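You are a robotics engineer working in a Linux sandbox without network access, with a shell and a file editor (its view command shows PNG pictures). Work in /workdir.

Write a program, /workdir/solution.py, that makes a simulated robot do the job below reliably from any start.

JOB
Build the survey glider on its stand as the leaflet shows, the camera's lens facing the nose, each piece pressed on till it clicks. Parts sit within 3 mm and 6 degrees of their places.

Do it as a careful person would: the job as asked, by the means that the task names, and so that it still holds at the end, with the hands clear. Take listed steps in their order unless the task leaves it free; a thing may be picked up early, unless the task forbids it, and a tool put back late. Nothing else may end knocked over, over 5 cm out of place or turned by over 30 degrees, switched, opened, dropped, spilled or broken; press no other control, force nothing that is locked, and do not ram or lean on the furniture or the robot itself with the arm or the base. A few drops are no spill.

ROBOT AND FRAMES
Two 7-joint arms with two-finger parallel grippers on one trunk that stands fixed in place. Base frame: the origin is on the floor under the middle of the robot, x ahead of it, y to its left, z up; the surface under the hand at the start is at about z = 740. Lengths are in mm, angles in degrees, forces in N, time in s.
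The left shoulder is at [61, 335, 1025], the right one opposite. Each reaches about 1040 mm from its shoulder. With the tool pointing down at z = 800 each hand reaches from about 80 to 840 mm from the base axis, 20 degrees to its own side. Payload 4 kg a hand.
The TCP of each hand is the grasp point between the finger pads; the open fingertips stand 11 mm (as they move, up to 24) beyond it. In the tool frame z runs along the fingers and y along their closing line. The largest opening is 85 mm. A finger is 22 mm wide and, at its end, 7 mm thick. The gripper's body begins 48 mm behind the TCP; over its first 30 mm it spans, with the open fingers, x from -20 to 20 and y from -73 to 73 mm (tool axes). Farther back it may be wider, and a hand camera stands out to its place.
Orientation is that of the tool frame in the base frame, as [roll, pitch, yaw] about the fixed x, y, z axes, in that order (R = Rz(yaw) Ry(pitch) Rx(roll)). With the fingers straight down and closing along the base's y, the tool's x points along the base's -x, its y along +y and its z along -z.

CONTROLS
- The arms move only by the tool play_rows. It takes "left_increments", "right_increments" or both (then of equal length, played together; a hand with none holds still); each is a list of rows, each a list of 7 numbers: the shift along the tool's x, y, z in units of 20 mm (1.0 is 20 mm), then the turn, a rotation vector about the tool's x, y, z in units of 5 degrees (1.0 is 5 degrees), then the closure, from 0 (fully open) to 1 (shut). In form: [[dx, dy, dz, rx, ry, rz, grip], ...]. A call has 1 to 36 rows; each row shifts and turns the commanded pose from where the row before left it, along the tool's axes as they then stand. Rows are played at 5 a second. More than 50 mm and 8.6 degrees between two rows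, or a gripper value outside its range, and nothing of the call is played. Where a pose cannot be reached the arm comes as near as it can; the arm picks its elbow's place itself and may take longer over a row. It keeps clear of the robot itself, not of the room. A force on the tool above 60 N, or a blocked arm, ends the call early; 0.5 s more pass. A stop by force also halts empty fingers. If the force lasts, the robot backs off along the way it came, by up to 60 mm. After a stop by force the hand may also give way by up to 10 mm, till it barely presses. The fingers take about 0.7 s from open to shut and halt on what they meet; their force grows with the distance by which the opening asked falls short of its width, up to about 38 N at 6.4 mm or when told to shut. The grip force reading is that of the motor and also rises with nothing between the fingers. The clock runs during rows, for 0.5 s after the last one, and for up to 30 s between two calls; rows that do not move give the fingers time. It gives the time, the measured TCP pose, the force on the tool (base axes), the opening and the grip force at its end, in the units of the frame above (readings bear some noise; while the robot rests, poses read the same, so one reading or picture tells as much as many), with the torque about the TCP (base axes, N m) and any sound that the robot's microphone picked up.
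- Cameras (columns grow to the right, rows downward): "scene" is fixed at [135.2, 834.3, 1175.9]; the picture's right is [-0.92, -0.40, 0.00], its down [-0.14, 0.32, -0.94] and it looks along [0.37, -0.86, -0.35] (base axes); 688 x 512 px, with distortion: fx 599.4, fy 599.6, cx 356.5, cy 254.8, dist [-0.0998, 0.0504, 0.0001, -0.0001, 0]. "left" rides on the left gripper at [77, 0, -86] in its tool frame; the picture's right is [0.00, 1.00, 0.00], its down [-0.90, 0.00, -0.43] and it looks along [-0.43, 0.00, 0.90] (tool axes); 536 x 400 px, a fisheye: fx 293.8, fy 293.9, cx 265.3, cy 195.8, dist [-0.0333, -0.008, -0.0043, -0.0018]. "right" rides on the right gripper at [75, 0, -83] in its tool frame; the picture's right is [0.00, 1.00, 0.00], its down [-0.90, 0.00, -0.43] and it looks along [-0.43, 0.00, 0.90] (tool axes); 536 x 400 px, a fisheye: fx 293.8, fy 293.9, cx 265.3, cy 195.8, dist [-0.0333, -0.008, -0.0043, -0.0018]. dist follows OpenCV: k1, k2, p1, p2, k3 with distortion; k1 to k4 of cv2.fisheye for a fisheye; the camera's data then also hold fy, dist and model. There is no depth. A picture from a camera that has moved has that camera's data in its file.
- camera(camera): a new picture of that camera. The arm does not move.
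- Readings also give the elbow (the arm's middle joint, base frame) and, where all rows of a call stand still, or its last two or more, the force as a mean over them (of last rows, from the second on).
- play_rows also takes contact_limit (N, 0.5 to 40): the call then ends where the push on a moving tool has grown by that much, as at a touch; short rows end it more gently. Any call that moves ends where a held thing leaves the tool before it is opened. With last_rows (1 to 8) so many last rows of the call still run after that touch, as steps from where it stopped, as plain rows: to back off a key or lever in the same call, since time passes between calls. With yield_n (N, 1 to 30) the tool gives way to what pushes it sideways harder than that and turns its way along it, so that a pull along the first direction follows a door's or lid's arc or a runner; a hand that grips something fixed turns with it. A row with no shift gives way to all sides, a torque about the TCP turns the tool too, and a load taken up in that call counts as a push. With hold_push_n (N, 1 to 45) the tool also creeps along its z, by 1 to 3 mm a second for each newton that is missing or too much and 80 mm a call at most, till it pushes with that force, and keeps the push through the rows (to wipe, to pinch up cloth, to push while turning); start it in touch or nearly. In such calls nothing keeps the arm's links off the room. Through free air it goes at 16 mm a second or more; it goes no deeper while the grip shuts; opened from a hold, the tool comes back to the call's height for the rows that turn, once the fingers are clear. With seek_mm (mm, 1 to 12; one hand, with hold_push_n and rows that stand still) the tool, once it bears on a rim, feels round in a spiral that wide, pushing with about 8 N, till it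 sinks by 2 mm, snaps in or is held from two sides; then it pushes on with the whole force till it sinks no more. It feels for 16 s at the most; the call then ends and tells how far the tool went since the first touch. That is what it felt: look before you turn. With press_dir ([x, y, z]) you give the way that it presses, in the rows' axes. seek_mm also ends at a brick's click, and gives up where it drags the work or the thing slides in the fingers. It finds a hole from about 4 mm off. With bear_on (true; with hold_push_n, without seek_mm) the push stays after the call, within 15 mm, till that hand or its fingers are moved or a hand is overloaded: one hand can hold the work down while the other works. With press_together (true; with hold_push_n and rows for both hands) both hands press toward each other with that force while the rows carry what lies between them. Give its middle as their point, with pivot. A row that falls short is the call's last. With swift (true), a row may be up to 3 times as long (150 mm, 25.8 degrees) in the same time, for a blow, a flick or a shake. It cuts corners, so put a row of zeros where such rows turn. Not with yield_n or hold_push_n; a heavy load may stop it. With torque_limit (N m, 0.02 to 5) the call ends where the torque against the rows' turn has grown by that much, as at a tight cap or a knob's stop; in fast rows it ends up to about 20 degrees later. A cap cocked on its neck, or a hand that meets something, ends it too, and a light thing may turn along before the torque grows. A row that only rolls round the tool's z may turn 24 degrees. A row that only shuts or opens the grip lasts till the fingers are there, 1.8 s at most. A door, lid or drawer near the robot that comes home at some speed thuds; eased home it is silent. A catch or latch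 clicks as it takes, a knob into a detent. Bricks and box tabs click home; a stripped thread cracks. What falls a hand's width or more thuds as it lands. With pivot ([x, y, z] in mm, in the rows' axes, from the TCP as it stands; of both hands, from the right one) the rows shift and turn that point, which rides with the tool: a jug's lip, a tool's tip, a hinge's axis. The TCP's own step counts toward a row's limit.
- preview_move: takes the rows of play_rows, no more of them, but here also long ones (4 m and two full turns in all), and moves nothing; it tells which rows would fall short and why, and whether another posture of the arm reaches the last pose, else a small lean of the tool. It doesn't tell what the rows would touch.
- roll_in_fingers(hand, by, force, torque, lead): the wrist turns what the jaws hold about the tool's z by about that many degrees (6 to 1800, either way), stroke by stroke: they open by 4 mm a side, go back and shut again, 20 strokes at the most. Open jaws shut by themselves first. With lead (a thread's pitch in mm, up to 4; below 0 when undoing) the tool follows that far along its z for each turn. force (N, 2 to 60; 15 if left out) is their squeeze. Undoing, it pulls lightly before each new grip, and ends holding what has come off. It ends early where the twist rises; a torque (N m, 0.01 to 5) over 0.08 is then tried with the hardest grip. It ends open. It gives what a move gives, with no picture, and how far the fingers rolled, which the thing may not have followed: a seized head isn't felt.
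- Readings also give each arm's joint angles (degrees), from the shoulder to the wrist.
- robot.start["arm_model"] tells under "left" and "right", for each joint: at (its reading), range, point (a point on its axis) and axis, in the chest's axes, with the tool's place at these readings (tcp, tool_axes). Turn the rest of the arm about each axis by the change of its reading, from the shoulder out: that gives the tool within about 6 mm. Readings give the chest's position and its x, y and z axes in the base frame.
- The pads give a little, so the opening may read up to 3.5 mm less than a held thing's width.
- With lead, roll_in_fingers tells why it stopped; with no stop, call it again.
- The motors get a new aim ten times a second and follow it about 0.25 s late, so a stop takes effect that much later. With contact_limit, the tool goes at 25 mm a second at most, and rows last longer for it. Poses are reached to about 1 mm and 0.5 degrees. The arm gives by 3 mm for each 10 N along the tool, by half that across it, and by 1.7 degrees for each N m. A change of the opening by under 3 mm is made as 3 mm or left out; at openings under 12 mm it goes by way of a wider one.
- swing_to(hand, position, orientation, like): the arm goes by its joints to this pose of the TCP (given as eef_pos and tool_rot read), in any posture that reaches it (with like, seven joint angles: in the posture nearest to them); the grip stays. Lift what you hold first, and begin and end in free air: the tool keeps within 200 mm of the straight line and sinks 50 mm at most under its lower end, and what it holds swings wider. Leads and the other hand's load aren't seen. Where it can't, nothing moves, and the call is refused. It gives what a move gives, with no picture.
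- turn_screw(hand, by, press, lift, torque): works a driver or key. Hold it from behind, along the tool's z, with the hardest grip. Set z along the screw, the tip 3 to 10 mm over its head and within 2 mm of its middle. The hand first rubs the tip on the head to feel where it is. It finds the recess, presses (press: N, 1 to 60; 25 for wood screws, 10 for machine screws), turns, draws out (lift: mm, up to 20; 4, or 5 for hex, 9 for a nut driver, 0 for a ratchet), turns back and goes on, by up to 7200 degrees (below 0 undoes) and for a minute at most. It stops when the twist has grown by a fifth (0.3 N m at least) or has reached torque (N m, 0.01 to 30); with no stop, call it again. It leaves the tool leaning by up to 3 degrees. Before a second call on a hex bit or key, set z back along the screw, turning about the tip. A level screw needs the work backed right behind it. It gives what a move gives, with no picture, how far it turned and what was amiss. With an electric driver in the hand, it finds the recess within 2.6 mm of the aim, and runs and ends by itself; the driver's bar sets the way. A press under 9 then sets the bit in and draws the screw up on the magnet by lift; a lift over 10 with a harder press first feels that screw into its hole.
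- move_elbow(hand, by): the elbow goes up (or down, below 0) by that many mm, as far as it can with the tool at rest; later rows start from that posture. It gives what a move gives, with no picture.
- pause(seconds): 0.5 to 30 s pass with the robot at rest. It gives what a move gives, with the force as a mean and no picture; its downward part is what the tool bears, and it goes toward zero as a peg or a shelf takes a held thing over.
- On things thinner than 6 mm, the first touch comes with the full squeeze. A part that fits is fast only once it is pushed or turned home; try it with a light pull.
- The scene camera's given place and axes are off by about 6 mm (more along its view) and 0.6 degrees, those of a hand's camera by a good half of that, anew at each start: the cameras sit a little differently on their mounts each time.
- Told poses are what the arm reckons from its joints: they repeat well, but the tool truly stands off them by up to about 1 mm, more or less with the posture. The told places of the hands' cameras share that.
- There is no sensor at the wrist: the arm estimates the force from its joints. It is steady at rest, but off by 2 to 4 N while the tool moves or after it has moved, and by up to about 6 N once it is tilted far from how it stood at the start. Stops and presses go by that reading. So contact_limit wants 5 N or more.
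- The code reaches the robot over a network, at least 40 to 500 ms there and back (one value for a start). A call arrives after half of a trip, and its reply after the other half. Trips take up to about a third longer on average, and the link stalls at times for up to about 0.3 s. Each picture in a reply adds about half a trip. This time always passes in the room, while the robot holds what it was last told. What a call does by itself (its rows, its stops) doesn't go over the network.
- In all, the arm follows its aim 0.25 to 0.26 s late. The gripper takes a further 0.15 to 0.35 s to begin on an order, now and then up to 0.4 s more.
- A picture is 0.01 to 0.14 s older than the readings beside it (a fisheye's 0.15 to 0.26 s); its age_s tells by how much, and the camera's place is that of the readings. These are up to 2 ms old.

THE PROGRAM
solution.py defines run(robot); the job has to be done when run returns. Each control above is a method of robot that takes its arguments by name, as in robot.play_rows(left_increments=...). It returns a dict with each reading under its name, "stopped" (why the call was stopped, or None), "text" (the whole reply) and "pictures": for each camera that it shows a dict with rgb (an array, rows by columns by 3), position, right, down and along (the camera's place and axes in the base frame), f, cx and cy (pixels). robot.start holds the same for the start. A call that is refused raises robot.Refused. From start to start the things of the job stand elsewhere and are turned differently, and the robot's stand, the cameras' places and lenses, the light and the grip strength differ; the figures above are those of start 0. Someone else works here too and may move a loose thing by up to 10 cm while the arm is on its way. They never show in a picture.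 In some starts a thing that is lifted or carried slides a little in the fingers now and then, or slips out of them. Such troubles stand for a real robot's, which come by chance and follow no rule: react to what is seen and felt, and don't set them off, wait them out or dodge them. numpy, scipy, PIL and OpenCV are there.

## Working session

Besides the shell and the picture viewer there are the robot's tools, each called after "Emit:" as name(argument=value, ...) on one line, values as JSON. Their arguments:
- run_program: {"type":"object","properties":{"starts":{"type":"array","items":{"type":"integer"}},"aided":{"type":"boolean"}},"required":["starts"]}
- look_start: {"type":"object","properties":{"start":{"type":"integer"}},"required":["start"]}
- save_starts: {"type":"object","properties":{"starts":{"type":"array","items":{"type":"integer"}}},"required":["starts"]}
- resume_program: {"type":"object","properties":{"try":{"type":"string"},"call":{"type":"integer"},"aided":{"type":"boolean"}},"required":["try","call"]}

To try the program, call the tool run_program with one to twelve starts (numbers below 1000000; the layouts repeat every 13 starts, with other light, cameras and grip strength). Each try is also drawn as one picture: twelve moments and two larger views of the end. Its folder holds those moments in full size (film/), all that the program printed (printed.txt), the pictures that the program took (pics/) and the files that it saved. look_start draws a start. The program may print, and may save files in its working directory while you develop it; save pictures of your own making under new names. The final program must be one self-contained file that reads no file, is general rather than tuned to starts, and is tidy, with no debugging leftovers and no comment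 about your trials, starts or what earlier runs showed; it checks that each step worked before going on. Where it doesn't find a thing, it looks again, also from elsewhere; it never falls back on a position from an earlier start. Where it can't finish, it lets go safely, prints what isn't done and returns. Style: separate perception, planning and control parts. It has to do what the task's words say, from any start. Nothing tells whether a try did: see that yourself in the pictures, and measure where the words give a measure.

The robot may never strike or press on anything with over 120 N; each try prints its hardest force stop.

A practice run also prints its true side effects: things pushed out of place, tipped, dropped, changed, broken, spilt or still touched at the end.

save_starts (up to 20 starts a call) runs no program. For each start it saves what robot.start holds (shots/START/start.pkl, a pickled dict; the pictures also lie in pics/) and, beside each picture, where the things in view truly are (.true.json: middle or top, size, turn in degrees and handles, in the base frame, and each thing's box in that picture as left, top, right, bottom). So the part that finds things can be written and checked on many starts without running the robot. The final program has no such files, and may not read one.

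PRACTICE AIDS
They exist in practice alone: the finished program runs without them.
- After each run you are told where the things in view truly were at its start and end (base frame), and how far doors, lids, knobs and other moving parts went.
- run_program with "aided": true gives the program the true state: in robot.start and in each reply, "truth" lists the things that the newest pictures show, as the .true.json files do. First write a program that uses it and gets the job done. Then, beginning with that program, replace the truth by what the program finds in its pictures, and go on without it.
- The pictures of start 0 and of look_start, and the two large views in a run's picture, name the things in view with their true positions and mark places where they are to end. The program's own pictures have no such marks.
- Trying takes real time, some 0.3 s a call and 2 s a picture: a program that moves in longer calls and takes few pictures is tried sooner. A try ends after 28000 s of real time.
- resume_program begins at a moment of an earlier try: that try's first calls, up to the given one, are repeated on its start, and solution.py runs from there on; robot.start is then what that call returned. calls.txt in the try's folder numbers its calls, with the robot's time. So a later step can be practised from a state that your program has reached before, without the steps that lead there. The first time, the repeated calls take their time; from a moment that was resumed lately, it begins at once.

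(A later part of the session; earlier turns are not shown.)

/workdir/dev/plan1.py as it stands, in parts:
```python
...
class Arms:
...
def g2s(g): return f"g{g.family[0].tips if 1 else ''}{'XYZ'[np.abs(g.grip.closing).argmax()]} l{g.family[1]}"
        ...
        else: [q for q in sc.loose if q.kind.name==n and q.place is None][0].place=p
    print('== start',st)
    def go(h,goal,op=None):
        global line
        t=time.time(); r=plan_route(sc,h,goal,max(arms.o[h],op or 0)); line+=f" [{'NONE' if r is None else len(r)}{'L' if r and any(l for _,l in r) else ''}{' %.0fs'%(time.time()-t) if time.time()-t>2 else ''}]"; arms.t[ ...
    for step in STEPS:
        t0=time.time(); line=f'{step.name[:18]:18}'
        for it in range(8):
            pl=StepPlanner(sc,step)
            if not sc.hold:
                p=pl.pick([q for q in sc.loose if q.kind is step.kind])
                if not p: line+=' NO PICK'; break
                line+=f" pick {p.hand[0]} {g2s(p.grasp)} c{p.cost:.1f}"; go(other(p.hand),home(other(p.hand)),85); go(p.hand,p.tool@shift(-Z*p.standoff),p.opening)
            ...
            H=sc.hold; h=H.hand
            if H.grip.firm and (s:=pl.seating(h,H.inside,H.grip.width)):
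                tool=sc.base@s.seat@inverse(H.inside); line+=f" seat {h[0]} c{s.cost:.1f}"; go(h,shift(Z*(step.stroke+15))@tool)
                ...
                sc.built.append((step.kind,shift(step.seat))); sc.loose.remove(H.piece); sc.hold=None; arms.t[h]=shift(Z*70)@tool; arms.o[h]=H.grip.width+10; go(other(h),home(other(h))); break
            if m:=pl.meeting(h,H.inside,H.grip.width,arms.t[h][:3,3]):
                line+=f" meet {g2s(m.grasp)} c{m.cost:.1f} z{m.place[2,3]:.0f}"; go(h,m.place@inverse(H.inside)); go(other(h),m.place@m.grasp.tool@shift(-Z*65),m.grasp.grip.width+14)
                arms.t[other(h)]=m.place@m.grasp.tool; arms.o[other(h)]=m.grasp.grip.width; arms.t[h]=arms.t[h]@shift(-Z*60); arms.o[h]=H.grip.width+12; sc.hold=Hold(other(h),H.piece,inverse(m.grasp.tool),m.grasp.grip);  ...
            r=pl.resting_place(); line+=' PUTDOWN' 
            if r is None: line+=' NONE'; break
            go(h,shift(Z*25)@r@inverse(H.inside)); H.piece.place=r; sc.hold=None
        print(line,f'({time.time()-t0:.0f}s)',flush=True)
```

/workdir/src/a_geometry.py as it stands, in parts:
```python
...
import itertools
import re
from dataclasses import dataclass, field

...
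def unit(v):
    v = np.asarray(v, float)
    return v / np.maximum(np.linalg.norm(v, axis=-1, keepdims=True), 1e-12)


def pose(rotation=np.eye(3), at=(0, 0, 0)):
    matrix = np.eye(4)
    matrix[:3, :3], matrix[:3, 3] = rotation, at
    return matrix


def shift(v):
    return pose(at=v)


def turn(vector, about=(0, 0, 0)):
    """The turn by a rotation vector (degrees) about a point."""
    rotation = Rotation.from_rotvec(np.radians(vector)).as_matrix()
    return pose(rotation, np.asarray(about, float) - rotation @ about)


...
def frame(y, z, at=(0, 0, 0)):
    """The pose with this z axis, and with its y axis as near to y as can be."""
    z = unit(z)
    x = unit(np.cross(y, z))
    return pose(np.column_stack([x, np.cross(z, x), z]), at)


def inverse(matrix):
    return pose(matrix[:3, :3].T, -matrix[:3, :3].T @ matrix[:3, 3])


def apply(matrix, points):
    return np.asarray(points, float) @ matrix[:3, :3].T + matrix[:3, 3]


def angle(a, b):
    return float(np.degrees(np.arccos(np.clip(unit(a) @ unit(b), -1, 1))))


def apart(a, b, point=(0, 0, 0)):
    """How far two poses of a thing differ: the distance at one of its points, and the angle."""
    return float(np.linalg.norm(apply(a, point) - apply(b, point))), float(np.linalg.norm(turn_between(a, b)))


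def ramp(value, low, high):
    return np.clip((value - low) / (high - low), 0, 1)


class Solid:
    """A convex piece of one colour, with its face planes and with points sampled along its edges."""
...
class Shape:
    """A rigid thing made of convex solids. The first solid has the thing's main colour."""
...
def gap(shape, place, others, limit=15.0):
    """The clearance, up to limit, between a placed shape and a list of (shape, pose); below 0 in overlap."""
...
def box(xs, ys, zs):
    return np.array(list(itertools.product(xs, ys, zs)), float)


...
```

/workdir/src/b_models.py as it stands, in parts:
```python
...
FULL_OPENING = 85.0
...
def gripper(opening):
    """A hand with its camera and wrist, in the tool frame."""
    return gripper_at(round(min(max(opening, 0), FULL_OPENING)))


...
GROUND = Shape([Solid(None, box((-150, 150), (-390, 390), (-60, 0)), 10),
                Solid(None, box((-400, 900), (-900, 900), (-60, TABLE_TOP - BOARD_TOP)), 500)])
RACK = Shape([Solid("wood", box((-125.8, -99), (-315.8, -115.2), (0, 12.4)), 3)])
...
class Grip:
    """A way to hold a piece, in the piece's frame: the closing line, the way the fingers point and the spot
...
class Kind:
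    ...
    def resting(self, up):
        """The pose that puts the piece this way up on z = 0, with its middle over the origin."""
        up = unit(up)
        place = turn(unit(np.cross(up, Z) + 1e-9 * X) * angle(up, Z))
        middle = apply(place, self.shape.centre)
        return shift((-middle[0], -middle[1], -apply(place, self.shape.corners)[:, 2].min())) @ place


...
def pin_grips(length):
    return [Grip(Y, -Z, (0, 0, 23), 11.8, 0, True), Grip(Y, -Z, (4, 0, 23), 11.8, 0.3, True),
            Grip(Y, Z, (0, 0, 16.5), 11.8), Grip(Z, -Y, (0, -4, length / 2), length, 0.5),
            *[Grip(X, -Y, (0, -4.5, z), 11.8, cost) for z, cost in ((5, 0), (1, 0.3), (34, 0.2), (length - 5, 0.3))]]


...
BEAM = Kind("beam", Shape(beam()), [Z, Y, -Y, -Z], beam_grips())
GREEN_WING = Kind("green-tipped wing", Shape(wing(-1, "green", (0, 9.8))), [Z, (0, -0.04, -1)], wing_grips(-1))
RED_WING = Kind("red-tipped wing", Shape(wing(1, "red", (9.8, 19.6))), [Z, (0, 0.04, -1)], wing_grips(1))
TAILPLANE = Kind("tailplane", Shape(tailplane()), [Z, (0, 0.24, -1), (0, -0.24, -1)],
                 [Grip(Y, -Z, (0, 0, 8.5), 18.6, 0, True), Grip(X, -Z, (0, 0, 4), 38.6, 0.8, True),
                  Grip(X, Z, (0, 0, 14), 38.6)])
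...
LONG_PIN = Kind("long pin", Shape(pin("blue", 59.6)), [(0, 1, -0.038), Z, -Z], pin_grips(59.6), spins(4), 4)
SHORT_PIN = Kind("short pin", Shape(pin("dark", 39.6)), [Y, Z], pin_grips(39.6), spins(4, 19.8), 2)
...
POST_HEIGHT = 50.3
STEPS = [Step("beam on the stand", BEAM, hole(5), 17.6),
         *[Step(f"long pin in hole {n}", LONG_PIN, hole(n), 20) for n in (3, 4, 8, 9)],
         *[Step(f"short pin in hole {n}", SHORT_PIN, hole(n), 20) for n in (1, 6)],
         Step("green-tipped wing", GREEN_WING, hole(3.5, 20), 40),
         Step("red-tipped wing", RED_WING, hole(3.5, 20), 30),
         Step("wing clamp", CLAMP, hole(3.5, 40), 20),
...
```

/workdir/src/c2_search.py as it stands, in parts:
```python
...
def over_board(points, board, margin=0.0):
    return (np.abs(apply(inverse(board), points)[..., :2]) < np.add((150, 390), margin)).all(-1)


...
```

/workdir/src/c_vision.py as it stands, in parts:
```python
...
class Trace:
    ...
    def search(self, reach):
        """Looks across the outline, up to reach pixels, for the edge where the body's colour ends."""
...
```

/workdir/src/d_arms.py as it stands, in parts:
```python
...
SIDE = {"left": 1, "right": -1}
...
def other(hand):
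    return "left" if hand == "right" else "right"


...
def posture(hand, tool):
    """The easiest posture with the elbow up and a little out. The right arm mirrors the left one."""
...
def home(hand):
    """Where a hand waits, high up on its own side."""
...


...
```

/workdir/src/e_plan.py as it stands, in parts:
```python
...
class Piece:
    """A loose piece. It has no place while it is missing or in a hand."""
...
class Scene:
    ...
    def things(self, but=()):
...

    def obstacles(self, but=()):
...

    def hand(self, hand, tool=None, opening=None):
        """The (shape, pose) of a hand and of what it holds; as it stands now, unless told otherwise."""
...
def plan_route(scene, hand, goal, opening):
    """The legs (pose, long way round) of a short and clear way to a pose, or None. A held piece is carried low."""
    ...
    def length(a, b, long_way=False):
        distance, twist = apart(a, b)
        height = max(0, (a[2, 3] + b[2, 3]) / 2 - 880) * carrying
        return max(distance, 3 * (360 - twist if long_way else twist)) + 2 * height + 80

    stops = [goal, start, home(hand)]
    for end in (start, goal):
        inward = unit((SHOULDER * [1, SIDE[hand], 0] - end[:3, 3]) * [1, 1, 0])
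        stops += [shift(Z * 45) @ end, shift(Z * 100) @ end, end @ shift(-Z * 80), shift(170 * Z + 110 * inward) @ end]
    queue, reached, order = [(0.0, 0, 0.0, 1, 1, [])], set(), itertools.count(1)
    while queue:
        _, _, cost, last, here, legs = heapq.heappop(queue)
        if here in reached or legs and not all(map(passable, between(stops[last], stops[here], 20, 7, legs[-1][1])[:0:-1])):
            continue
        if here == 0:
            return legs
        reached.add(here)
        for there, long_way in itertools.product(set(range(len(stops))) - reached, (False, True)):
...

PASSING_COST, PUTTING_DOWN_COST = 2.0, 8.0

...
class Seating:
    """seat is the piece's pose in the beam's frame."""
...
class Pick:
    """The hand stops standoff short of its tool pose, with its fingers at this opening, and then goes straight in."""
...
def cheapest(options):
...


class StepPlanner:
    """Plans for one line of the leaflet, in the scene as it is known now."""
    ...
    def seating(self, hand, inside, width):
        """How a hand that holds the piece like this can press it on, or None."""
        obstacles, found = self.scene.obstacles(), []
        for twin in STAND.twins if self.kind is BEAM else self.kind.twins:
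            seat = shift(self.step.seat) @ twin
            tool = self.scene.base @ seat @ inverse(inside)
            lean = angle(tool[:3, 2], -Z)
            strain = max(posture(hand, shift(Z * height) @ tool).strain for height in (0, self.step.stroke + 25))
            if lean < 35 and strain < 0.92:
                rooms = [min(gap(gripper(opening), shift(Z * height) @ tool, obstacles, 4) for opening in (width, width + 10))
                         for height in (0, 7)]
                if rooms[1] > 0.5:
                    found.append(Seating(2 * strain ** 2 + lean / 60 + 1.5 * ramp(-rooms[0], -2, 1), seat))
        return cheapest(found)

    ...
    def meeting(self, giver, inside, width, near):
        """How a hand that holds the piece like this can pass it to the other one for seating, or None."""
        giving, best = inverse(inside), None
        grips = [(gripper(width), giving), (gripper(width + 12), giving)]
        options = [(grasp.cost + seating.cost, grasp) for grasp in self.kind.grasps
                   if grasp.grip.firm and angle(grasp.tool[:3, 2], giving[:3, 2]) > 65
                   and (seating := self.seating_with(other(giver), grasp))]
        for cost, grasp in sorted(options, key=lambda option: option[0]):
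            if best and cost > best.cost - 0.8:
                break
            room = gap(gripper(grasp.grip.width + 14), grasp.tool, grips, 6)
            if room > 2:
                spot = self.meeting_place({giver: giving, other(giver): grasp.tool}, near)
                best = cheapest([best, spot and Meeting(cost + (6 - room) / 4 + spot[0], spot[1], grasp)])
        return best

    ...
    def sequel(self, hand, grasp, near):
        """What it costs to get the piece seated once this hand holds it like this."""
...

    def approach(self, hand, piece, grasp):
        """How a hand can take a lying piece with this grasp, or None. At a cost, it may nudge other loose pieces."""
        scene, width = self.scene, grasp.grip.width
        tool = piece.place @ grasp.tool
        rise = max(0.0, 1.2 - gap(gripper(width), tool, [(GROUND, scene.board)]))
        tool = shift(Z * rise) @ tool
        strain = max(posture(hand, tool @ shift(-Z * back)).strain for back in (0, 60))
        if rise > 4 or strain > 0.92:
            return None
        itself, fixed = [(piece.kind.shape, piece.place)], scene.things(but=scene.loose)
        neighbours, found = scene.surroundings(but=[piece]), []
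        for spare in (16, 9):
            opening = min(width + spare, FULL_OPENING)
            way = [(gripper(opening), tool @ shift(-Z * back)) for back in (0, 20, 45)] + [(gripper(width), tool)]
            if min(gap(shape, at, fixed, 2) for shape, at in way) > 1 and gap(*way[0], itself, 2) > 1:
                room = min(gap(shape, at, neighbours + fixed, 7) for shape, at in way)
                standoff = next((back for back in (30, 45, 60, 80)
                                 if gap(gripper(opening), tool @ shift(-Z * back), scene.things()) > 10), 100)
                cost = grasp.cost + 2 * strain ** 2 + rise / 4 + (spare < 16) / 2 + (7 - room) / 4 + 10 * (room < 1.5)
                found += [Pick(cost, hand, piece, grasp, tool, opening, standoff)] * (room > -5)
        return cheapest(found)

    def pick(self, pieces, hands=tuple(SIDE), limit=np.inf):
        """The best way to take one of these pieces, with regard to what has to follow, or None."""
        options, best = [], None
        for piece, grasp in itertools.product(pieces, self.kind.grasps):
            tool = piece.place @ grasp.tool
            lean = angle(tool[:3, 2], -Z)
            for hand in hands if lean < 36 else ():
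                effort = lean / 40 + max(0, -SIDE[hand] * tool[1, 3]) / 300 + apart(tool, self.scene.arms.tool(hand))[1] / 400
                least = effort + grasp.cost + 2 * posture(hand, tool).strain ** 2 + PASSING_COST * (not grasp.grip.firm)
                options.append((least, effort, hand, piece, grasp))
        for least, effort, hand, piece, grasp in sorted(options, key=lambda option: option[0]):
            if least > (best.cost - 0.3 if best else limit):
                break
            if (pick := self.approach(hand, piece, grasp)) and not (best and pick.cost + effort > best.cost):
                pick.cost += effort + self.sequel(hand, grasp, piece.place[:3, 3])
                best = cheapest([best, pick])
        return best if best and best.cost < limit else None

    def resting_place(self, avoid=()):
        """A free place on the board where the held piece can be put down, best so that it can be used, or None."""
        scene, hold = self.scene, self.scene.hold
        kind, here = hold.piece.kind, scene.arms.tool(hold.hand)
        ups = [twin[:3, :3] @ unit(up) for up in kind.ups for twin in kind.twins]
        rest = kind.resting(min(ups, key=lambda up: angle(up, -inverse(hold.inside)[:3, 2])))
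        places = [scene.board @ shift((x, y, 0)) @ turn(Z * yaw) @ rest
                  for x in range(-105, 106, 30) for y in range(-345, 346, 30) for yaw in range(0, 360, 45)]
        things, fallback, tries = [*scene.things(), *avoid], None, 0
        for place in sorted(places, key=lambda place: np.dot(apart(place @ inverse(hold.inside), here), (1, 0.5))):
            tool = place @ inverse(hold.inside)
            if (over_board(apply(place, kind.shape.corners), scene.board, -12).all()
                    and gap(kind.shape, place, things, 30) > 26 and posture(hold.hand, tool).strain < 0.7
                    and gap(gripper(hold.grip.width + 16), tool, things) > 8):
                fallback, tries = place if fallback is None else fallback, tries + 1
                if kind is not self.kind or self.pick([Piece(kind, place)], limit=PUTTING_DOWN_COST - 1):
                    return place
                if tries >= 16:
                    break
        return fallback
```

```bash
cd /workdir; export OMP_NUM_THREADS=1; sed -i "s/            pl=StepPlanner(sc,step)/            pl=StepPlanner(sc,step)\n            if os.environ.get('DBG') and os.environ['DBG'] in step.name: exec(open('dev\/dbg2.py').read())/" dev/plan1.py
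cat > dev/dbg2.py <<'E'
if not sc.hold:
  for q in sc.loose:
    if q.kind is step.kind:
      print('piece',q.place[:3,3].round(),[(o.kind.name,round(gap(q.kind.shape,q.place,[(o.kind.shape,o.place)]),1)) for o in sc.loose if o is not q and gap(q.kind.shape,q.place,[(o.kind.shape,o.place)])<15],gap(q.kind.shape,q.place,[(RACK,board)]))
      for g in q.kind.grasps:
        tool=q.place@g.tool
        if angle(tool[:3,2],-Z)<8:
          for h in 'right',:
            a=pl.approach(h,q,g); print('  ',h,g2s(g),a and round(a.cost,2),round(posture(h,tool).strain,2),round(gap(gripper(g.grip.width+9),tool,[(q.kind.shape,q.place)]),1),round(gap(gripper(g.grip.width+9),tool,sc.things(but=[q])),1),round(gap(gripper(g.grip.width),tool,[(GROUND,board)]),1),round(pl.sequel(h,g,q.place[:3,3]),2))
else:
  H=sc.hold; s=pl.seating(H.hand,H.inside,H.grip.width)
  if s:
    tool=shift(Z*(step.stroke+15))@sc.base@s.seat@inverse(H.inside); print(posture(H.hand,tool),posture(H.hand,arms.t[H.hand]),[gap(a,b,sc.obstacles()) for a,b in sc.hand(H.hand,tool)],[gap(a,b,sc.obstacles()) for a,b in sc.hand(H.hand)])
E
DBG=tailp timeout 560 python3 dev/plan1.py 1 2>&1 | grep -v "pick" ; DBG="hole 9" timeout 560 python3 dev/plan1.py 1 2>&1 | grep -v "pick"|cut -c1-200
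```

```text
== start 1
piece [ 519. -244.  749.] [] 15.0
   right g(0, 0, 8.5)Y l0 None 0.0 2.0 -8.0 8.5 0.01
   right g(0, 0, 8.5)Y l0 None 0.25 2.0 -8.0 8.5 0.11
   right g(0, 0, 4)X l0 0.8 0.0 4.5 7.5 3.7 0.14
   right g(0, 0, 4)X l0 0.8 0.0 4.5 13.5 3.7 0.01
Posture(joints=array([ 18.75723174,  51.26272748, -31.24041412,  58.79910695,
        23.95388236,  76.2398794 ,  43.67305365]), elbow=array([ 371.80124117, -229.45344427, 1288.31569087]), wrist=array([ 583.41901346,  -10.34094136, 1210.90690895]), strain=0.0) Posture(joints=array([-12.76538562,  42.69683505, -37.61047736, 102.36414206,
        35.64820747,  45.88957554,  52.86212244]), elbow=array([ 339.29945418, -398.05130007, 1334.26782465]), wrist=array([ 510.5180069 , -244.72865316, 1119.88297643]), strain=0.0) [15.0, 15.0] [15.0, 15.0]
== start 1
piece [ 428. -214.  756.] [('short pin', 3.2)] 8.72321377543176
   right g(0, -4, 29.8)Z l0 None 0.0 4.9 0.8 0.7 8.0
   right g(0, -4, 29.8)Z l0 None 0.0 4.9 0.8 0.7 8.0
   right g(0, -4.5, 5)X l0 13.5 0.0 3.2 -5.0 2.1 2.21
   right g(0, -4.5, 5)X l0 13.78 0.37 3.2 -5.0 2.1 2.21
   right g(0, -4.5, 5)X l10 14.6 0.63 3.2 -4.9 3.0 2.18
   right g(0, -4.5, 5)X l-10 13.81 0.0 3.2 -4.9 3.0 2.18
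   right g(0, -4.5, 1)X l0 None 0.0 4.6 -5.3 2.3 2.21
   right g(0, -4.5, 1)X l0 None 0.36 4.6 -5.3 2.3 2.21
   right g(0, -4.5, 1)X l10 None 0.63 4.6 -5.2 3.2 2.18
   right g(0, -4.5, 1)X l-10 None 0.0 4.6 -5.2 3.2 2.18
   right g(0, -4.5, 34)X l0 None 0.0 3.2 -2.4 0.9 8.0
   right g(0, -4.5, 34)X l0 None 0.46 3.2 -2.4 0.9 8.0
   right g(0, -4.5, 34)X l10 None 0.6 3.2 -1.8 1.8 8.0
   right g(0, -4.5, 34)X l-10 None 0.0 3.2 -1.8 1.8 8.0
   right g(0, -4.5, 54.6)X l0 None 0.0 4.6 -4.8 0.1 8.0
   right g(0, -4.5, 54.6)X l0 None 0.52 4.6 -4.8 0.1 8.0
   right g(0, -4.5, 54.6)X l10 None 0.57 4.6 -5.9 1.0 8.0
   right g(0, -4.5, 54.6)X l-10 None 0.0 4.6 -5.9 1.0 8.0
Posture(joints=array([ 21.39976018,  54.94183973, -29.96073353,  54.2247439 ,
        24.36583208,  76.81736448, -45.43698684]), elbow=array([ 381.7064261 ,  209.31807447, 1266.71074005]), wrist=array([ 593.42721278,  -10.4301175 , 1191.41445453]), strain=0.0) Posture(joints=ar
       -70.93177416,  28.4936553 ,  19.07874099]), elbow=array([ 304.52946486,  141.99347324, 1308.75080682]), wrist=array([ 447.85630165,  -18.67406548, 1079.77952072]), strain=0.25) [3.3730569968610
```

```bash
cd /workdir; export OMP_NUM_THREADS=1; python3 - <<'E'
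s=open('src/e_plan.py').read()
s=s.replace('''        stops += [shift(Z * 45) @ end, shift(Z * 100) @ end, end @ shift(-Z * 80), shift(170 * Z + 110 * inward) @ end]
''','''        stops += [shift(Z * 45) @ end, shift(Z * 100) @ end, end @ shift(-Z * 80), shift(170 * Z + 110 * inward) @ end,
                  *[shift(70 * aside) @ end for aside in (X, -X, Y, -Y)]]
''')
a=s.index('    def approach(self'); 
s=s[:a]+'''    def pick(self, pieces, hands=tuple(SIDE), limit=np.inf):
        return plan_pick(self.scene, pieces, hands, limit, self.sequel)


def approach(scene, hand, piece, grasp):
    """How a hand can take a lying piece with this grasp, or None. At a cost, it may nudge other loose pieces."""
    width, tool = grasp.grip.width, piece.place @ grasp.tool
    rise = max(0.0, 1.2 - gap(gripper(width), tool, [(GROUND, scene.board)]))
    tool = shift(Z * rise) @ tool
    strain = max(posture(hand, tool @ shift(-Z * back)).strain for back in (0, 60))
    if rise > 4 or strain > 0.92:
        return None
    itself, fixed, found = [(piece.kind.shape, piece.place)], scene.things(but=scene.loose), []
    for spare in (16, 9):
        opening = min(width + spare, FULL_OPENING)
        way = [(gripper(opening), tool @ shift(-Z * back)) for back in (0, 20, 45)] + [(gripper(width), tool)]
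        if min(gap(shape, at, fixed, 2) for shape, at in way) > 1 and gap(*way[0], itself, 2) > 1:
            room = min(gap(shape, at, scene.things(but=[piece]), 7) for shape, at in way)
            standoff = next((back for back in (30, 45, 60, 80)
                             if gap(gripper(opening), tool @ shift(-Z * back), scene.things() + itself) > 10), 100)
            cost = grasp.cost + 2 * strain ** 2 + rise / 4 + (spare < 16) / 2 + (7 - room) / 4 + NUDGING_COST * (room < 1.5)
            found += [Pick(cost, hand, piece, grasp, tool, opening, standoff)] * (room > -6)
    return cheapest(found)


def plan_pick(scene, pieces, hands=tuple(SIDE), limit=np.inf, sequel=None):
    """The best way to take one of these pieces, or None; sequel gives the cost of what has to follow a grasp."""
    options, best = [], None
    for piece, grasp in [(piece, grasp) for piece in pieces for grasp in piece.kind.grasps]:
        tool = piece.place @ grasp.tool
        lean = angle(tool[:3, 2], -Z)
        for hand in hands if lean < 36 else ():
            effort = lean / 40 + max(0, -SIDE[hand] * tool[1, 3]) / 300 + apart(tool, scene.arms.tool(hand))[1] / 400
            least = effort + grasp.cost + 2 * posture(hand, tool).strain ** 2
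            options.append((least + PASSING_COST * bool(sequel and not grasp.grip.firm), effort, hand, piece, grasp))
    for least, effort, hand, piece, grasp in sorted(options, key=lambda option: option[0]):
        if least > (best.cost - 0.3 if best else limit):
            break
        if (pick := approach(scene, hand, piece, grasp)) and not (best and pick.cost + effort > best.cost):
            pick.cost += effort + (sequel(hand, grasp, piece.place[:3, 3]) if sequel else 0)
            best = cheapest([best, pick])
    return best if best and best.cost < limit else None


def planner_for(scene, kind):
    return StepPlanner(scene, next(step for step in STEPS if step.kind is kind))


@functools.lru_cache(None)
def shadow(step):
    """The room from a seated piece down to the board, in the beam's frame."""
    corners = step.kind.shape.corners + step.seat
    low, high = corners.min(0), corners.max(0)
    return Shape([Solid(None, box((low[0], high[0]), (low[1], high[1]), (-POST_HEIGHT, high[2])), 6)])


def crowding(scene, base):
    """How much the pieces that are needed after the wings would lie in their shadow, with the beam at this pose."""
    shadows = [(shadow(step), base) for step in STEPS if step.kind in (GREEN_WING, RED_WING)]
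    return sum(ramp(gap(piece.kind.shape, piece.place, shadows, 60), 60, 10) for piece in scene.loose
               if piece.place is not None and piece.kind not in (BEAM, LONG_PIN, SHORT_PIN, GREEN_WING))


def overshadowed(scene, step, pieces):
    """One of these pieces that would be hard to take once this step is done, or None."""
    later = copy.copy(scene)
    later.built = scene.built + [(step.kind, shift(step.seat))]
    for piece in pieces if step.kind in (GREEN_WING, RED_WING, TAILPLANE) else ():
        room = gap(piece.kind.shape, piece.place, [(shadow(step), scene.base)], 80)
        if room < 80 and (now := planner_for(scene, piece.kind).pick([piece])):
            if room < 15 or not planner_for(later, piece.kind).pick([piece], limit=now.cost + 1.0):
                return piece
    return None


def blocking(scene, wanted, pieces):
    """One of these pieces that can be taken, and that keeps the fingers from one of the wanted ones, or None."""
    for target, piece in itertools.product(wanted, pieces):
        if piece is not target and gap(piece.kind.shape, piece.place, [(target.kind.shape, target.place)], 60) < 60:
            without = copy.copy(scene)
            without.loose = [other_piece for other_piece in scene.loose if other_piece is not piece]
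            if plan_pick(without, [target], limit=NUDGING_COST) and plan_pick(scene, [piece], limit=NUDGING_COST):
                return piece
    return None


def plan_put_down(scene):
    """A free place on the board for the held piece, if possible one from which it can be used; or None."""
    hold = scene.hold
    kind, here, planner = hold.piece.kind, scene.arms.tool(hold.hand), planner_for(scene, hold.piece.kind)
    ups = [twin[:3, :3] @ unit(up) for up in kind.ups for twin in kind.twins]
    rest = kind.resting(min(ups, key=lambda up: angle(up, -inverse(hold.inside)[:3, 2])))
    places = [scene.board @ shift((x, y, 0)) @ turn(Z * yaw) @ rest
              for x in range(-105, 106, 30) for y in range(-345, 346, 30) for yaw in range(0, 360, 45)]
    shadows = [(shadow(step), scene.base) for step in STEPS if step.kind in (GREEN_WING, RED_WING, TAILPLANE)]
    things, free = scene.things(), []
    for place in sorted(places, key=lambda place: np.dot(apart(place @ inverse(hold.inside), here), (1, 0.5))):
        tool = place @ inverse(hold.inside)
        if (over_board(apply(place, kind.shape.corners), scene.board, -12).all() and gap(kind.shape, place, things, 26) > 22
                and posture(hold.hand, tool).strain < 0.7 and gap(gripper(hold.grip.width + 16), tool, things) > 8):
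            free.append(place)
            if (gap(kind.shape, place, shadows, 25) > 20 and gap(gripper(FULL_OPENING), tool, shadows) > 5
                    and planner.pick([Piece(kind, place)], limit=PUTTING_DOWN_COST - 1)):
                return place
    return free[0] if free else None
'''
s=s.replace("PASSING_COST, PUTTING_DOWN_COST = 2.0, 8.0","PASSING_COST, PUTTING_DOWN_COST, NUDGING_COST = 2.0, 8.0, 14.0")
s=s.replace('''                    found.append(Seating(2 * strain ** 2 + lean / 60 + 1.5 * ramp(-rooms[0], -2, 1), seat))
''','''                    cost = 2 * strain ** 2 + lean / 60 + 1.5 * ramp(rooms[0], 2, -1)
                    found.append(Seating(cost + (self.kind is BEAM) * 0.6 * crowding(self.scene, self.scene.base @ seat), seat))
''')
s=s.replace("cost + (self.kind is BEAM) * 0.6 * crowding(self.scene, self.scene.base @ seat), seat))","cost + 0.6 * crowding(self.scene, self.scene.base @ seat) if self.kind is BEAM else cost, seat))")
open('src/e_plan.py','w').write(s)

s=open('dev/plan1.py').read()
s=s.replace('''                p=pl.pick([q for q in sc.loose if q.kind is step.kind])
''','''                mine=[q for q in sc.loose if q.kind is step.kind]; p=pl.pick(mine); aside=overshadowed(sc,step,[q for q in sc.loose if q not in mine and q not in moved])
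                if not aside and (not p or p.cost>NUDGING_COST): aside=blocking(sc,mine,[q for q in sc.loose if q not in moved])
                if aside: p=plan_pick(sc,[aside]); moved.append(aside); line+=' ASIDE '+aside.kind.name
''').replace("            if H.grip.firm and","            if not aside and H.grip.firm and").replace("if m:=pl.meeting(h,H.inside,H.grip.width,arms.t[h][:3,3]):","if not aside and (m:=pl.meeting(h,H.inside,H.grip.width,arms.t[h][:3,3])):").replace("pl.resting_place()","plan_put_down(sc)").replace("    print('== start',st)","    print('== start',st); moved=[]").replace("range(8)","range(12)")
s=s.replace("        print(line,f'({time.time()-t0:.0f}s)',flush=True)","""        import re
        if os.environ.get('ALL') or re.search(r'NO|PUT|c([3-9]|\\d\\d)\\.|l-?[12]0|\\ds\\]',line) or time.time()-t0>6: print(line,f'({time.time()-t0:.0f}s)',flush=True)""")
open('dev/plan1.py','w').write(s)
E
(timeout 560 python3 dev/plan1.py 1 2 3 > /tmp/p1.txt 2>&1 & timeout 560 python3 dev/plan1.py 4 5 6 > /tmp/p2.txt 2>&1; wait); cat /tmp/p1.txt /tmp/p2.txt
```

```text
== start 1
long pin in hole 8 pick r g(0, -4.5, 34)X l0 c8.2 [1] [1] PUTDOWN [1] pick r g(0, -4.5, 5)X l0 c2.3 [1] [1] meet g(0, 0, 23)Y l0 c0.2 z827 [1] [1] seat l c0.0 [1] v0.0 [1] [1] (45s)
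long pin in hole 9 ASIDE short pin pick r g(0, -4.5, 5)X l0 c0.1 [1] [1] PUTDOWN [1] pick r g(0, -4.5, 5)X l0 c3.7 [1] [1] meet g(0, 0, 23)Y l0 c0.2 z827 [1] [1] seat l c0.0 [2] v0.0 [1] [1] (5s)
green-tipped wing  ASIDE canopy pick l g(0, -7, 7)X l0 c0.2 [1] [2] PUTDOWN [1] pick l g(0, -6, 4)X l0 c0.3 [1] [2] seat l c0.0 [2] v0.1 [2] [2] (2s)
red-tipped wing    ASIDE tailplane pick r g(0, 0, 8.5)Y l0 c0.2 [1] [1] PUTDOWN [1] pick r g(0, 6, 4)X l0 c1.2 [1] [1] seat r c0.9 [2] v0.1 [2] [2] (1s)
fin                pick l g(0, -6.5, 7)X l0 c3.3 [1] [1] meet g(0, 0, 5)Y l0 c0.8 z868 [1] [1] seat r c0.0 [1L] v0.0 [1] [1] (3s)
== start 2
long pin in hole 8 pick r g(0, -4.5, 5)X l0 c3.6 [1] [1] meet g(0, 0, 23)Y l20 c1.4 z829 [1] [1] seat l c0.3 [1] v0.0 [1] [1L] (3s)
long pin in hole 9 pick r g(0, -4.5, 5)X l-10 c5.6 [1] [1] meet g(4, 0, 23)Y l20 c2.3 z823 [1] [1] seat l c1.2 [2] v0.0 [1] [1] (2s)
short pin in hole  pick r g(0, -4.5, 5)X l0 c2.9 [1] [1] meet g(0, 0, 23)Y l10 c0.6 z835 [1] [1] seat l c0.2 [1] v0.0 [1] [1] (1s)
green-tipped wing  ASIDE camera pod pick l g(0, 0, 5)Y l0 c0.1 [1] [1] PUTDOWN [1] ASIDE canopy pick l g(0, -7, 7)X l0 c0.3 [1] [2] PUTDOWN [1] pick l g(0, -6, 4)X l0 c0.4 [1] [2] seat l c0.0 [2] v0.0 [1] [1] (2s)
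red-tipped wing    ASIDE tailplane pick r g(0, 0, 8.5)Y l0 c0.3 [1] [1] PUTDOWN [1] pick r g(0, 6, 4)X l10 c2.0 [1] [1] seat r c1.1 [2] v0.0 [1] [1] (2s)
tailplane          pick r g(0, 0, 8.5)Y l20 c1.7 [1] [1] seat r c0.3 [2] v0.0 [1] [1] (1s)
fin                pick l g(0, -6.5, 7)X l0 c5.0 [1] [1] meet g(0, 0, 5)Y l-10 c1.9 z875 [1] [1] seat r c0.9 [2L] v0.0 [1] [1] (9s)
camera pod         pick l g(0, 0, 5)Y l-10 c1.0 [1] [1] seat l c0.3 [2] v0.0 [1] [1] (1s)
== start 3
long pin in hole 8 pick r g(0, -4.5, 5)X l0 c3.3 [1] [1] meet g(0, 0, 23)Y l0 c0.2 z827 [1] [1] seat l c0.0 [1] v0.0 [1] [1] (3s)
long pin in hole 9 pick r g(0, -4.5, 5)X l-20 c5.8 [1] [1] meet g(0, 0, 23)Y l0 c1.3 z824 [1] [1L] seat l c0.0 [2] v0.0 [1] [1] (5s)
short pin in hole  pick r g(0, -4.5, 1)X l0 c3.4 [1] [1] meet g(0, 0, 23)Y l0 c0.2 z862 [1] [1] seat l c0.0 [1] v0.0 [1] [1] (2s)
green-tipped wing  ASIDE camera pod pick l g(0, 0, 5)Y l0 c0.2 [1] [1] PUTDOWN [1] pick l g(0, -6, 4)X l0 c0.6 [1] [2] seat l c0.4 [2] v0.0 [2] [2] (2s)
fin                pick l g(0, -6.5, 7)X l0 c3.1 [1] [1] meet g(0, 0, 5)Y l0 c0.7 z874 [1] [1] seat r c0.0 [1] v0.0 [1] [1] (3s)
canopy             pick l g(0, -7, 7)X l0 c3.3 [1] [1] meet g(0, 0, 3)Y l0 c0.4 z836 [1] [1] seat r c0.0 [2] v0.0 [2] [1] (2s)
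== start 4
long pin in hole 8 pick r g(0, -4.5, 34)X l10 c9.2 [1] [1] PUTDOWN [2] pick r g(0, -4.5, 5)X l0 c2.1 [1] [1] meet g(0, 0, 23)Y l0 c0.1 z827 [1] [1] seat l c0.0 [1] v0.0 [1] [1] (26s)
long pin in hole 9 NO PICK (1s)
short pin in hole  NO PICK (1s)
green-tipped wing  ASIDE fin pick l g(0, -6.5, 7)X l0 c0.2 [1] [1] PUTDOWN [1] pick l g(0, -6, 4)X l0 c0.3 [1] [2] seat l c0.0 [2] v0.0 [2] [2] (2s)
fin                pick l g(0, -6.5, 7)X l0 c3.0 [1] [1] meet g(0, 0, 5)Y l0 c0.8 z824 [1] [1] seat r c0.0 [2] v0.0 [1] [1] (2s)
canopy             pick l g(0, -7, 7)X l-10 c3.0 [1] [1] meet g(0, 0, 3)Y l0 c0.4 z837 [1] [1] seat r c0.0 [2] v0.0 [1] [1] (2s)
== start 5
long pin in hole 8 pick l g(0, -4.5, 5)X l0 c3.6 [1] [2] meet g(0, 0, 23)Y l0 c0.5 z827 [1] [1] seat r c0.0 [NONE] v0.0 [3L] [1] (5s)
long pin in hole 9 pick r g(0, -4.5, 1)X l-20 c5.3 [1] [1] meet g(0, 0, 23)Y l0 c0.4 z824 [1] [1] seat l c0.0 [2] v0.0 [1] [1] (3s)
short pin in hole  pick r g(0, -4.5, 1)X l-10 c4.3 [1] [1] meet g(0, 0, 23)Y l0 c0.4 z833 [1] [1] seat l c0.0 [1] v0.0 [1] [1] (2s)
green-tipped wing  ASIDE wing clamp pick l g(0, 0, 4)Y l0 c0.1 [1] [1] PUTDOWN [1] ASIDE camera pod pick l g(0, 0, 5)Y l0 c0.1 [1] [1] PUTDOWN [1] pick l g(0, -6, 4)X l0 c0.2 [1] [2] seat l c0.0 [2] v0.0 [3] [3] (3s)
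fin                pick l g(0, -6.5, 7)X l0 c3.6 [1] [1] meet g(0, 0, 5)Y l0 c0.8 z818 [1] [1] seat r c0.0 [2] v0.0 [1] [1] (3s)
== start 6
long pin in hole 4 pick r g(0, -4.5, 5)X l0 c3.1 [1] [2] meet g(0, 0, 23)Y l0 c0.5 z834 [1] [1] seat l c0.0 [NONE] v0.0 [NONE] [1] (4s)
long pin in hole 8 pick r g(0, -4.5, 5)X l0 c3.3 [1] [1] meet g(0, 0, 23)Y l0 c0.4 z827 [1] [1] seat l c0.0 [1] v0.0 [1] [1] (3s)
long pin in hole 9 pick l g(0, -4.5, 5)X l0 c3.7 [1] [1] meet g(0, 0, 23)Y l0 c0.6 z834 [1] [1] seat r c0.0 [NONE] v0.0 [3] [1] (4s)
short pin in hole  pick r g(0, -4.5, 5)X l0 c3.4 [1] [1] meet g(0, 0, 23)Y l0 c0.5 z862 [1] [1] seat l c0.0 [1] v0.0 [1] [1] (2s)
red-tipped wing    ASIDE tailplane pick r g(0, 0, 8.5)Y l0 c0.3 [1] [1] PUTDOWN [1] pick l g(0, 6, 4)X l0 c1.0 [1] [2] seat l c0.9 [2] v0.0 [2] [2] (2s)
wing clamp         pick l g(0, 0, 4)Y l-20 c2.0 [1] [2] seat l c0.3 [2] v0.0 [1] [1] (1s)
camera pod         pick l g(0, 0, 5)Y l-10 c0.9 [1] [1] seat l c0.2 [3] v0.0 [1] [1] (1s)
```

```bash
cd /workdir; export OMP_NUM_THREADS=1; python3 - <<'E'
s=open('src/b_models.py').read()
s=s.replace('''            Grip(Y, Z, (0, 0, 16.5), 11.8), Grip(Z, -Y, (0, -4, length / 2), length, 0.5),
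''','''            Grip(Y, Z, (0, 0, 16.5), 11.8), *[Grip(Z, -Y, (x, -4, length / 2), length, 0.5 + abs(x) / 8) for x in (0, 8, -8)],
''')
open('src/b_models.py','w').write(s)
s=open('dev/plan1.py').read()
s=s.replace("t=time.time(); r=plan_route(sc,h,goal,max(arms.o[h],op or 0));","t=time.time(); r=plan_route(sc,h,goal,max(arms.o[h],op or 0))\n        if r is None and apart(arms.t[other(h)],home(other(h)))[0]>5: line+=' park'; go(other(h),home(other(h))); r=plan_route(sc,h,goal,max(arms.o[h],op or 0))\n        0;")
open('dev/plan1.py','w').write(s)
E
DBG="hole 9" timeout 560 python3 -m cProfile -s cumtime dev/plan1.py 4 > /tmp/p1.txt 2>&1; grep -v "^ *[0-9/]* *[0-9.]* " /tmp/p1.txt | cut -c1-200 | head -30; grep -E "e_plan|gap|posture" /tmp/p1.txt | head -14
```

```text
== start 4
long pin in hole 8 pick r g(8, -4, 29.8)Z l10 c7.5 [1] [1] meet g(4, 0, 23)Y l20 c2.4 z820 [1] [1] seat l c0.3 [1] v0.0 [1] [1] (9s)
piece [ 371. -172.  757.] [] 1.9907391210070386


AttributeError: 'StepPlanner' object has no attribute 'approach'



        4    0.000    0.000    9.743    2.436 e_plan.py:256(pick)
        4    0.022    0.005    9.743    2.436 e_plan.py:281(plan_pick)
     7992    2.166    0.000    8.862    0.001 a_geometry.py:135(gap)
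       49    0.014    0.000    8.144    0.166 e_plan.py:207(meeting)
       52    0.001    0.000    6.767    0.130 e_plan.py:247(sequel)
     8080    0.585    0.000    5.903    0.001 d_arms.py:29(posture)
      115    0.011    0.000    3.259    0.028 e_plan.py:186(seating)
     2874    0.003    0.000    3.160    0.001 e_plan.py:202(seating_with)
        8    0.048    0.006    2.824    0.353 e_plan.py:111(viewpoints)
     2640    0.009    0.000    2.459    0.001 e_plan.py:195(<genexpr>)
       26    0.005    0.000    2.138    0.082 e_plan.py:66(plan_route)
      501    0.008    0.000    1.774    0.004 e_plan.py:79(passable)
      252    0.013    0.000    1.628    0.006 e_plan.py:260(approach)
      559    0.014    0.000    0.910    0.002 e_plan.py:57(arms_touch)
```

```bash
cd /workdir; export OMP_NUM_THREADS=1; python3 - <<'E'
s=open('src/e_plan.py').read()
s=s.replace("room = gap(gripper(grasp.grip.width + 14), grasp.tool, grips, 6)\n            if room > 2:","room = gap(gripper(grasp.grip.width), grasp.tool, grips, 6)\n            if room > 2 and (room := gap(gripper(grasp.grip.width + 14), grasp.tool, grips, room)) > 2:")
open('src/e_plan.py','w').write(s)
s=open('dev/dbg2.py').read().replace("pl.approach(h","approach(sc,h")
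s=s[:s.index('else:\n  H')]
open('dev/dbg2.py','w').write(s)
E
DBG="hole 9" timeout 560 python3 -m cProfile -s cumtime dev/plan1.py 4 > /tmp/p1.txt 2>&1; grep -v "^ *[0-9/]* *[0-9.]* *[0-9.]* *[0-9]*\.[0-9]* " /tmp/p1.txt | cut -c1-200 | head -40; grep -E "e_plan|gap|posture" /tmp/p1.txt | head -12
```

```text
== start 4
long pin in hole 8 pick l g(8, -4, 29.8)Z l20 c8.7 [1] [1] meet g(4, 0, 23)Y l20 c2.5 z830 [1] [1] seat r c0.3 park [1] [1] v0.1 [2] [2] (10s)
piece [ 371. -172.  757.] [] 1.9907391210070386
   right g(0, -4.5, 5)X l10 None 0.0 3.2 -3.6 4.4 2.3
   right g(0, -4.5, 5)X l-10 None 0.0 3.2 -3.6 4.4 2.3
   right g(0, -4.5, 5)X l20 None 0.0 3.4 -3.4 5.5 2.38
   right g(0, -4.5, 5)X l-20 None 0.0 3.4 -3.4 5.5 2.38
   right g(0, -4.5, 1)X l10 None 0.0 4.6 -5.7 5.3 2.3
   right g(0, -4.5, 1)X l-10 None 0.0 4.6 -5.7 5.3 2.3
   right g(0, -4.5, 1)X l20 None 0.0 4.6 -5.8 6.4 2.38
   right g(0, -4.5, 1)X l-20 None 0.0 4.6 -5.8 6.4 2.38
   right g(0, -4.5, 34)X l10 0.91 0.29 3.2 15.0 0.4 8.0
   right g(0, -4.5, 34)X l-10 0.91 0.29 3.2 15.0 0.4 8.0
   right g(0, -4.5, 34)X l20 0.99 0.0 3.2 15.0 0.7 8.0
   right g(0, -4.5, 34)X l-20 0.99 0.0 3.2 15.0 0.7 8.0
   right g(0, -4.5, 54.6)X l10 1.26 0.56 4.6 15.0 1.8 8.0
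   right g(0, -4.5, 54.6)X l-10 1.26 0.56 4.6 15.0 1.8 8.0
   right g(0, -4.5, 54.6)X l20 0.97 0.0 4.6 15.0 2.9 8.0
   right g(0, -4.5, 54.6)X l-20 0.97 0.0 4.6 15.0 2.9 8.0
piece [ 514. -186.  756.] [] 15.0
   right g(0, -4, 29.8)Z l0 0.62 0.25 4.9 15.0 1.7 8.0
   right g(0, -4, 29.8)Z l0 0.5 0.0 4.9 15.0 1.7 8.0
   right g(8, -4, 29.8)Z l0 1.63 0.25 4.9 15.0 1.7 8.0
   right g(8, -4, 29.8)Z l0 1.5 0.0 4.9 15.0 1.7 8.0
   right g(-8, -4, 29.8)Z l0 1.62 0.25 4.9 11.2 1.7 8.0
   right g(-8, -4, 29.8)Z l0 1.5 0.0 4.9 11.2 1.7 8.0
   right g(0, -4.5, 5)X l0 0.0 0.0 3.2 14.8 3.0 2.06
   right g(0, -4.5, 5)X l0 0.01 0.0 3.2 14.8 3.0 2.06
   right g(0, -4.5, 5)X l10 0.46 0.25 3.2 15.0 3.9 2.06
   right g(0, -4.5, 5)X l-10 0.33 0.0 3.2 15.0 3.9 2.06
   right g(0, -4.5, 1)X l0 0.3 0.0 4.6 15.0 3.2 2.06
   right g(0, -4.5, 1)X l0 0.31 0.0 4.6 15.0 3.2 2.06
   right g(0, -4.5, 1)X l10 0.76 0.25 4.6 15.0 4.0 2.06
   right g(0, -4.5, 1)X l-10 0.63 0.0 4.6 15.0 4.0 2.06
   right g(0, -4.5, 34)X l0 0.2 0.0 3.2 14.9 1.9 8.0
   right g(0, -4.5, 34)X l0 0.2 0.0 3.2 14.9 1.9 8.0
   right g(0, -4.5, 34)X l10 0.66 0.2 3.2 14.6 2.8 8.0
   right g(0, -4.5, 34)X l-10 0.53 0.0 3.2 14.6 2.8 8.0
   right g(0, -4.5, 54.6)X l0 0.69 0.0 4.6 8.8 1.1 8.0
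   right g(0, -4.5, 54.6)X l0 0.69 0.0 4.6 8.8 1.1 8.0
       86    0.285    0.003  130.113    1.513 e_plan.py:281(plan_pick)
       85    0.002    0.000  130.069    1.530 e_plan.py:256(pick)
        3    0.043    0.014  112.461   37.487 e_plan.py:342(plan_put_down)
   194504   29.658    0.000  109.643    0.001 a_geometry.py:135(gap)
     9154    0.616    0.000  100.044    0.011 e_plan.py:260(approach)
    61279    4.698    0.000   45.033    0.001 d_arms.py:29(posture)
    79900    0.127    0.000   42.145    0.001 e_plan.py:273(<genexpr>)
      367    0.070    0.000   25.965    0.071 e_plan.py:207(meeting)
    83770    0.056    0.000   22.824    0.000 e_plan.py:272(<genexpr>)
     7995    0.028    0.000   21.155    0.003 e_plan.py:247(sequel)
    27462    0.125    0.000   14.853    0.001 e_plan.py:265(<genexpr>)
       97    0.031    0.000   13.294    0.137 e_plan.py:66(plan_route)
```

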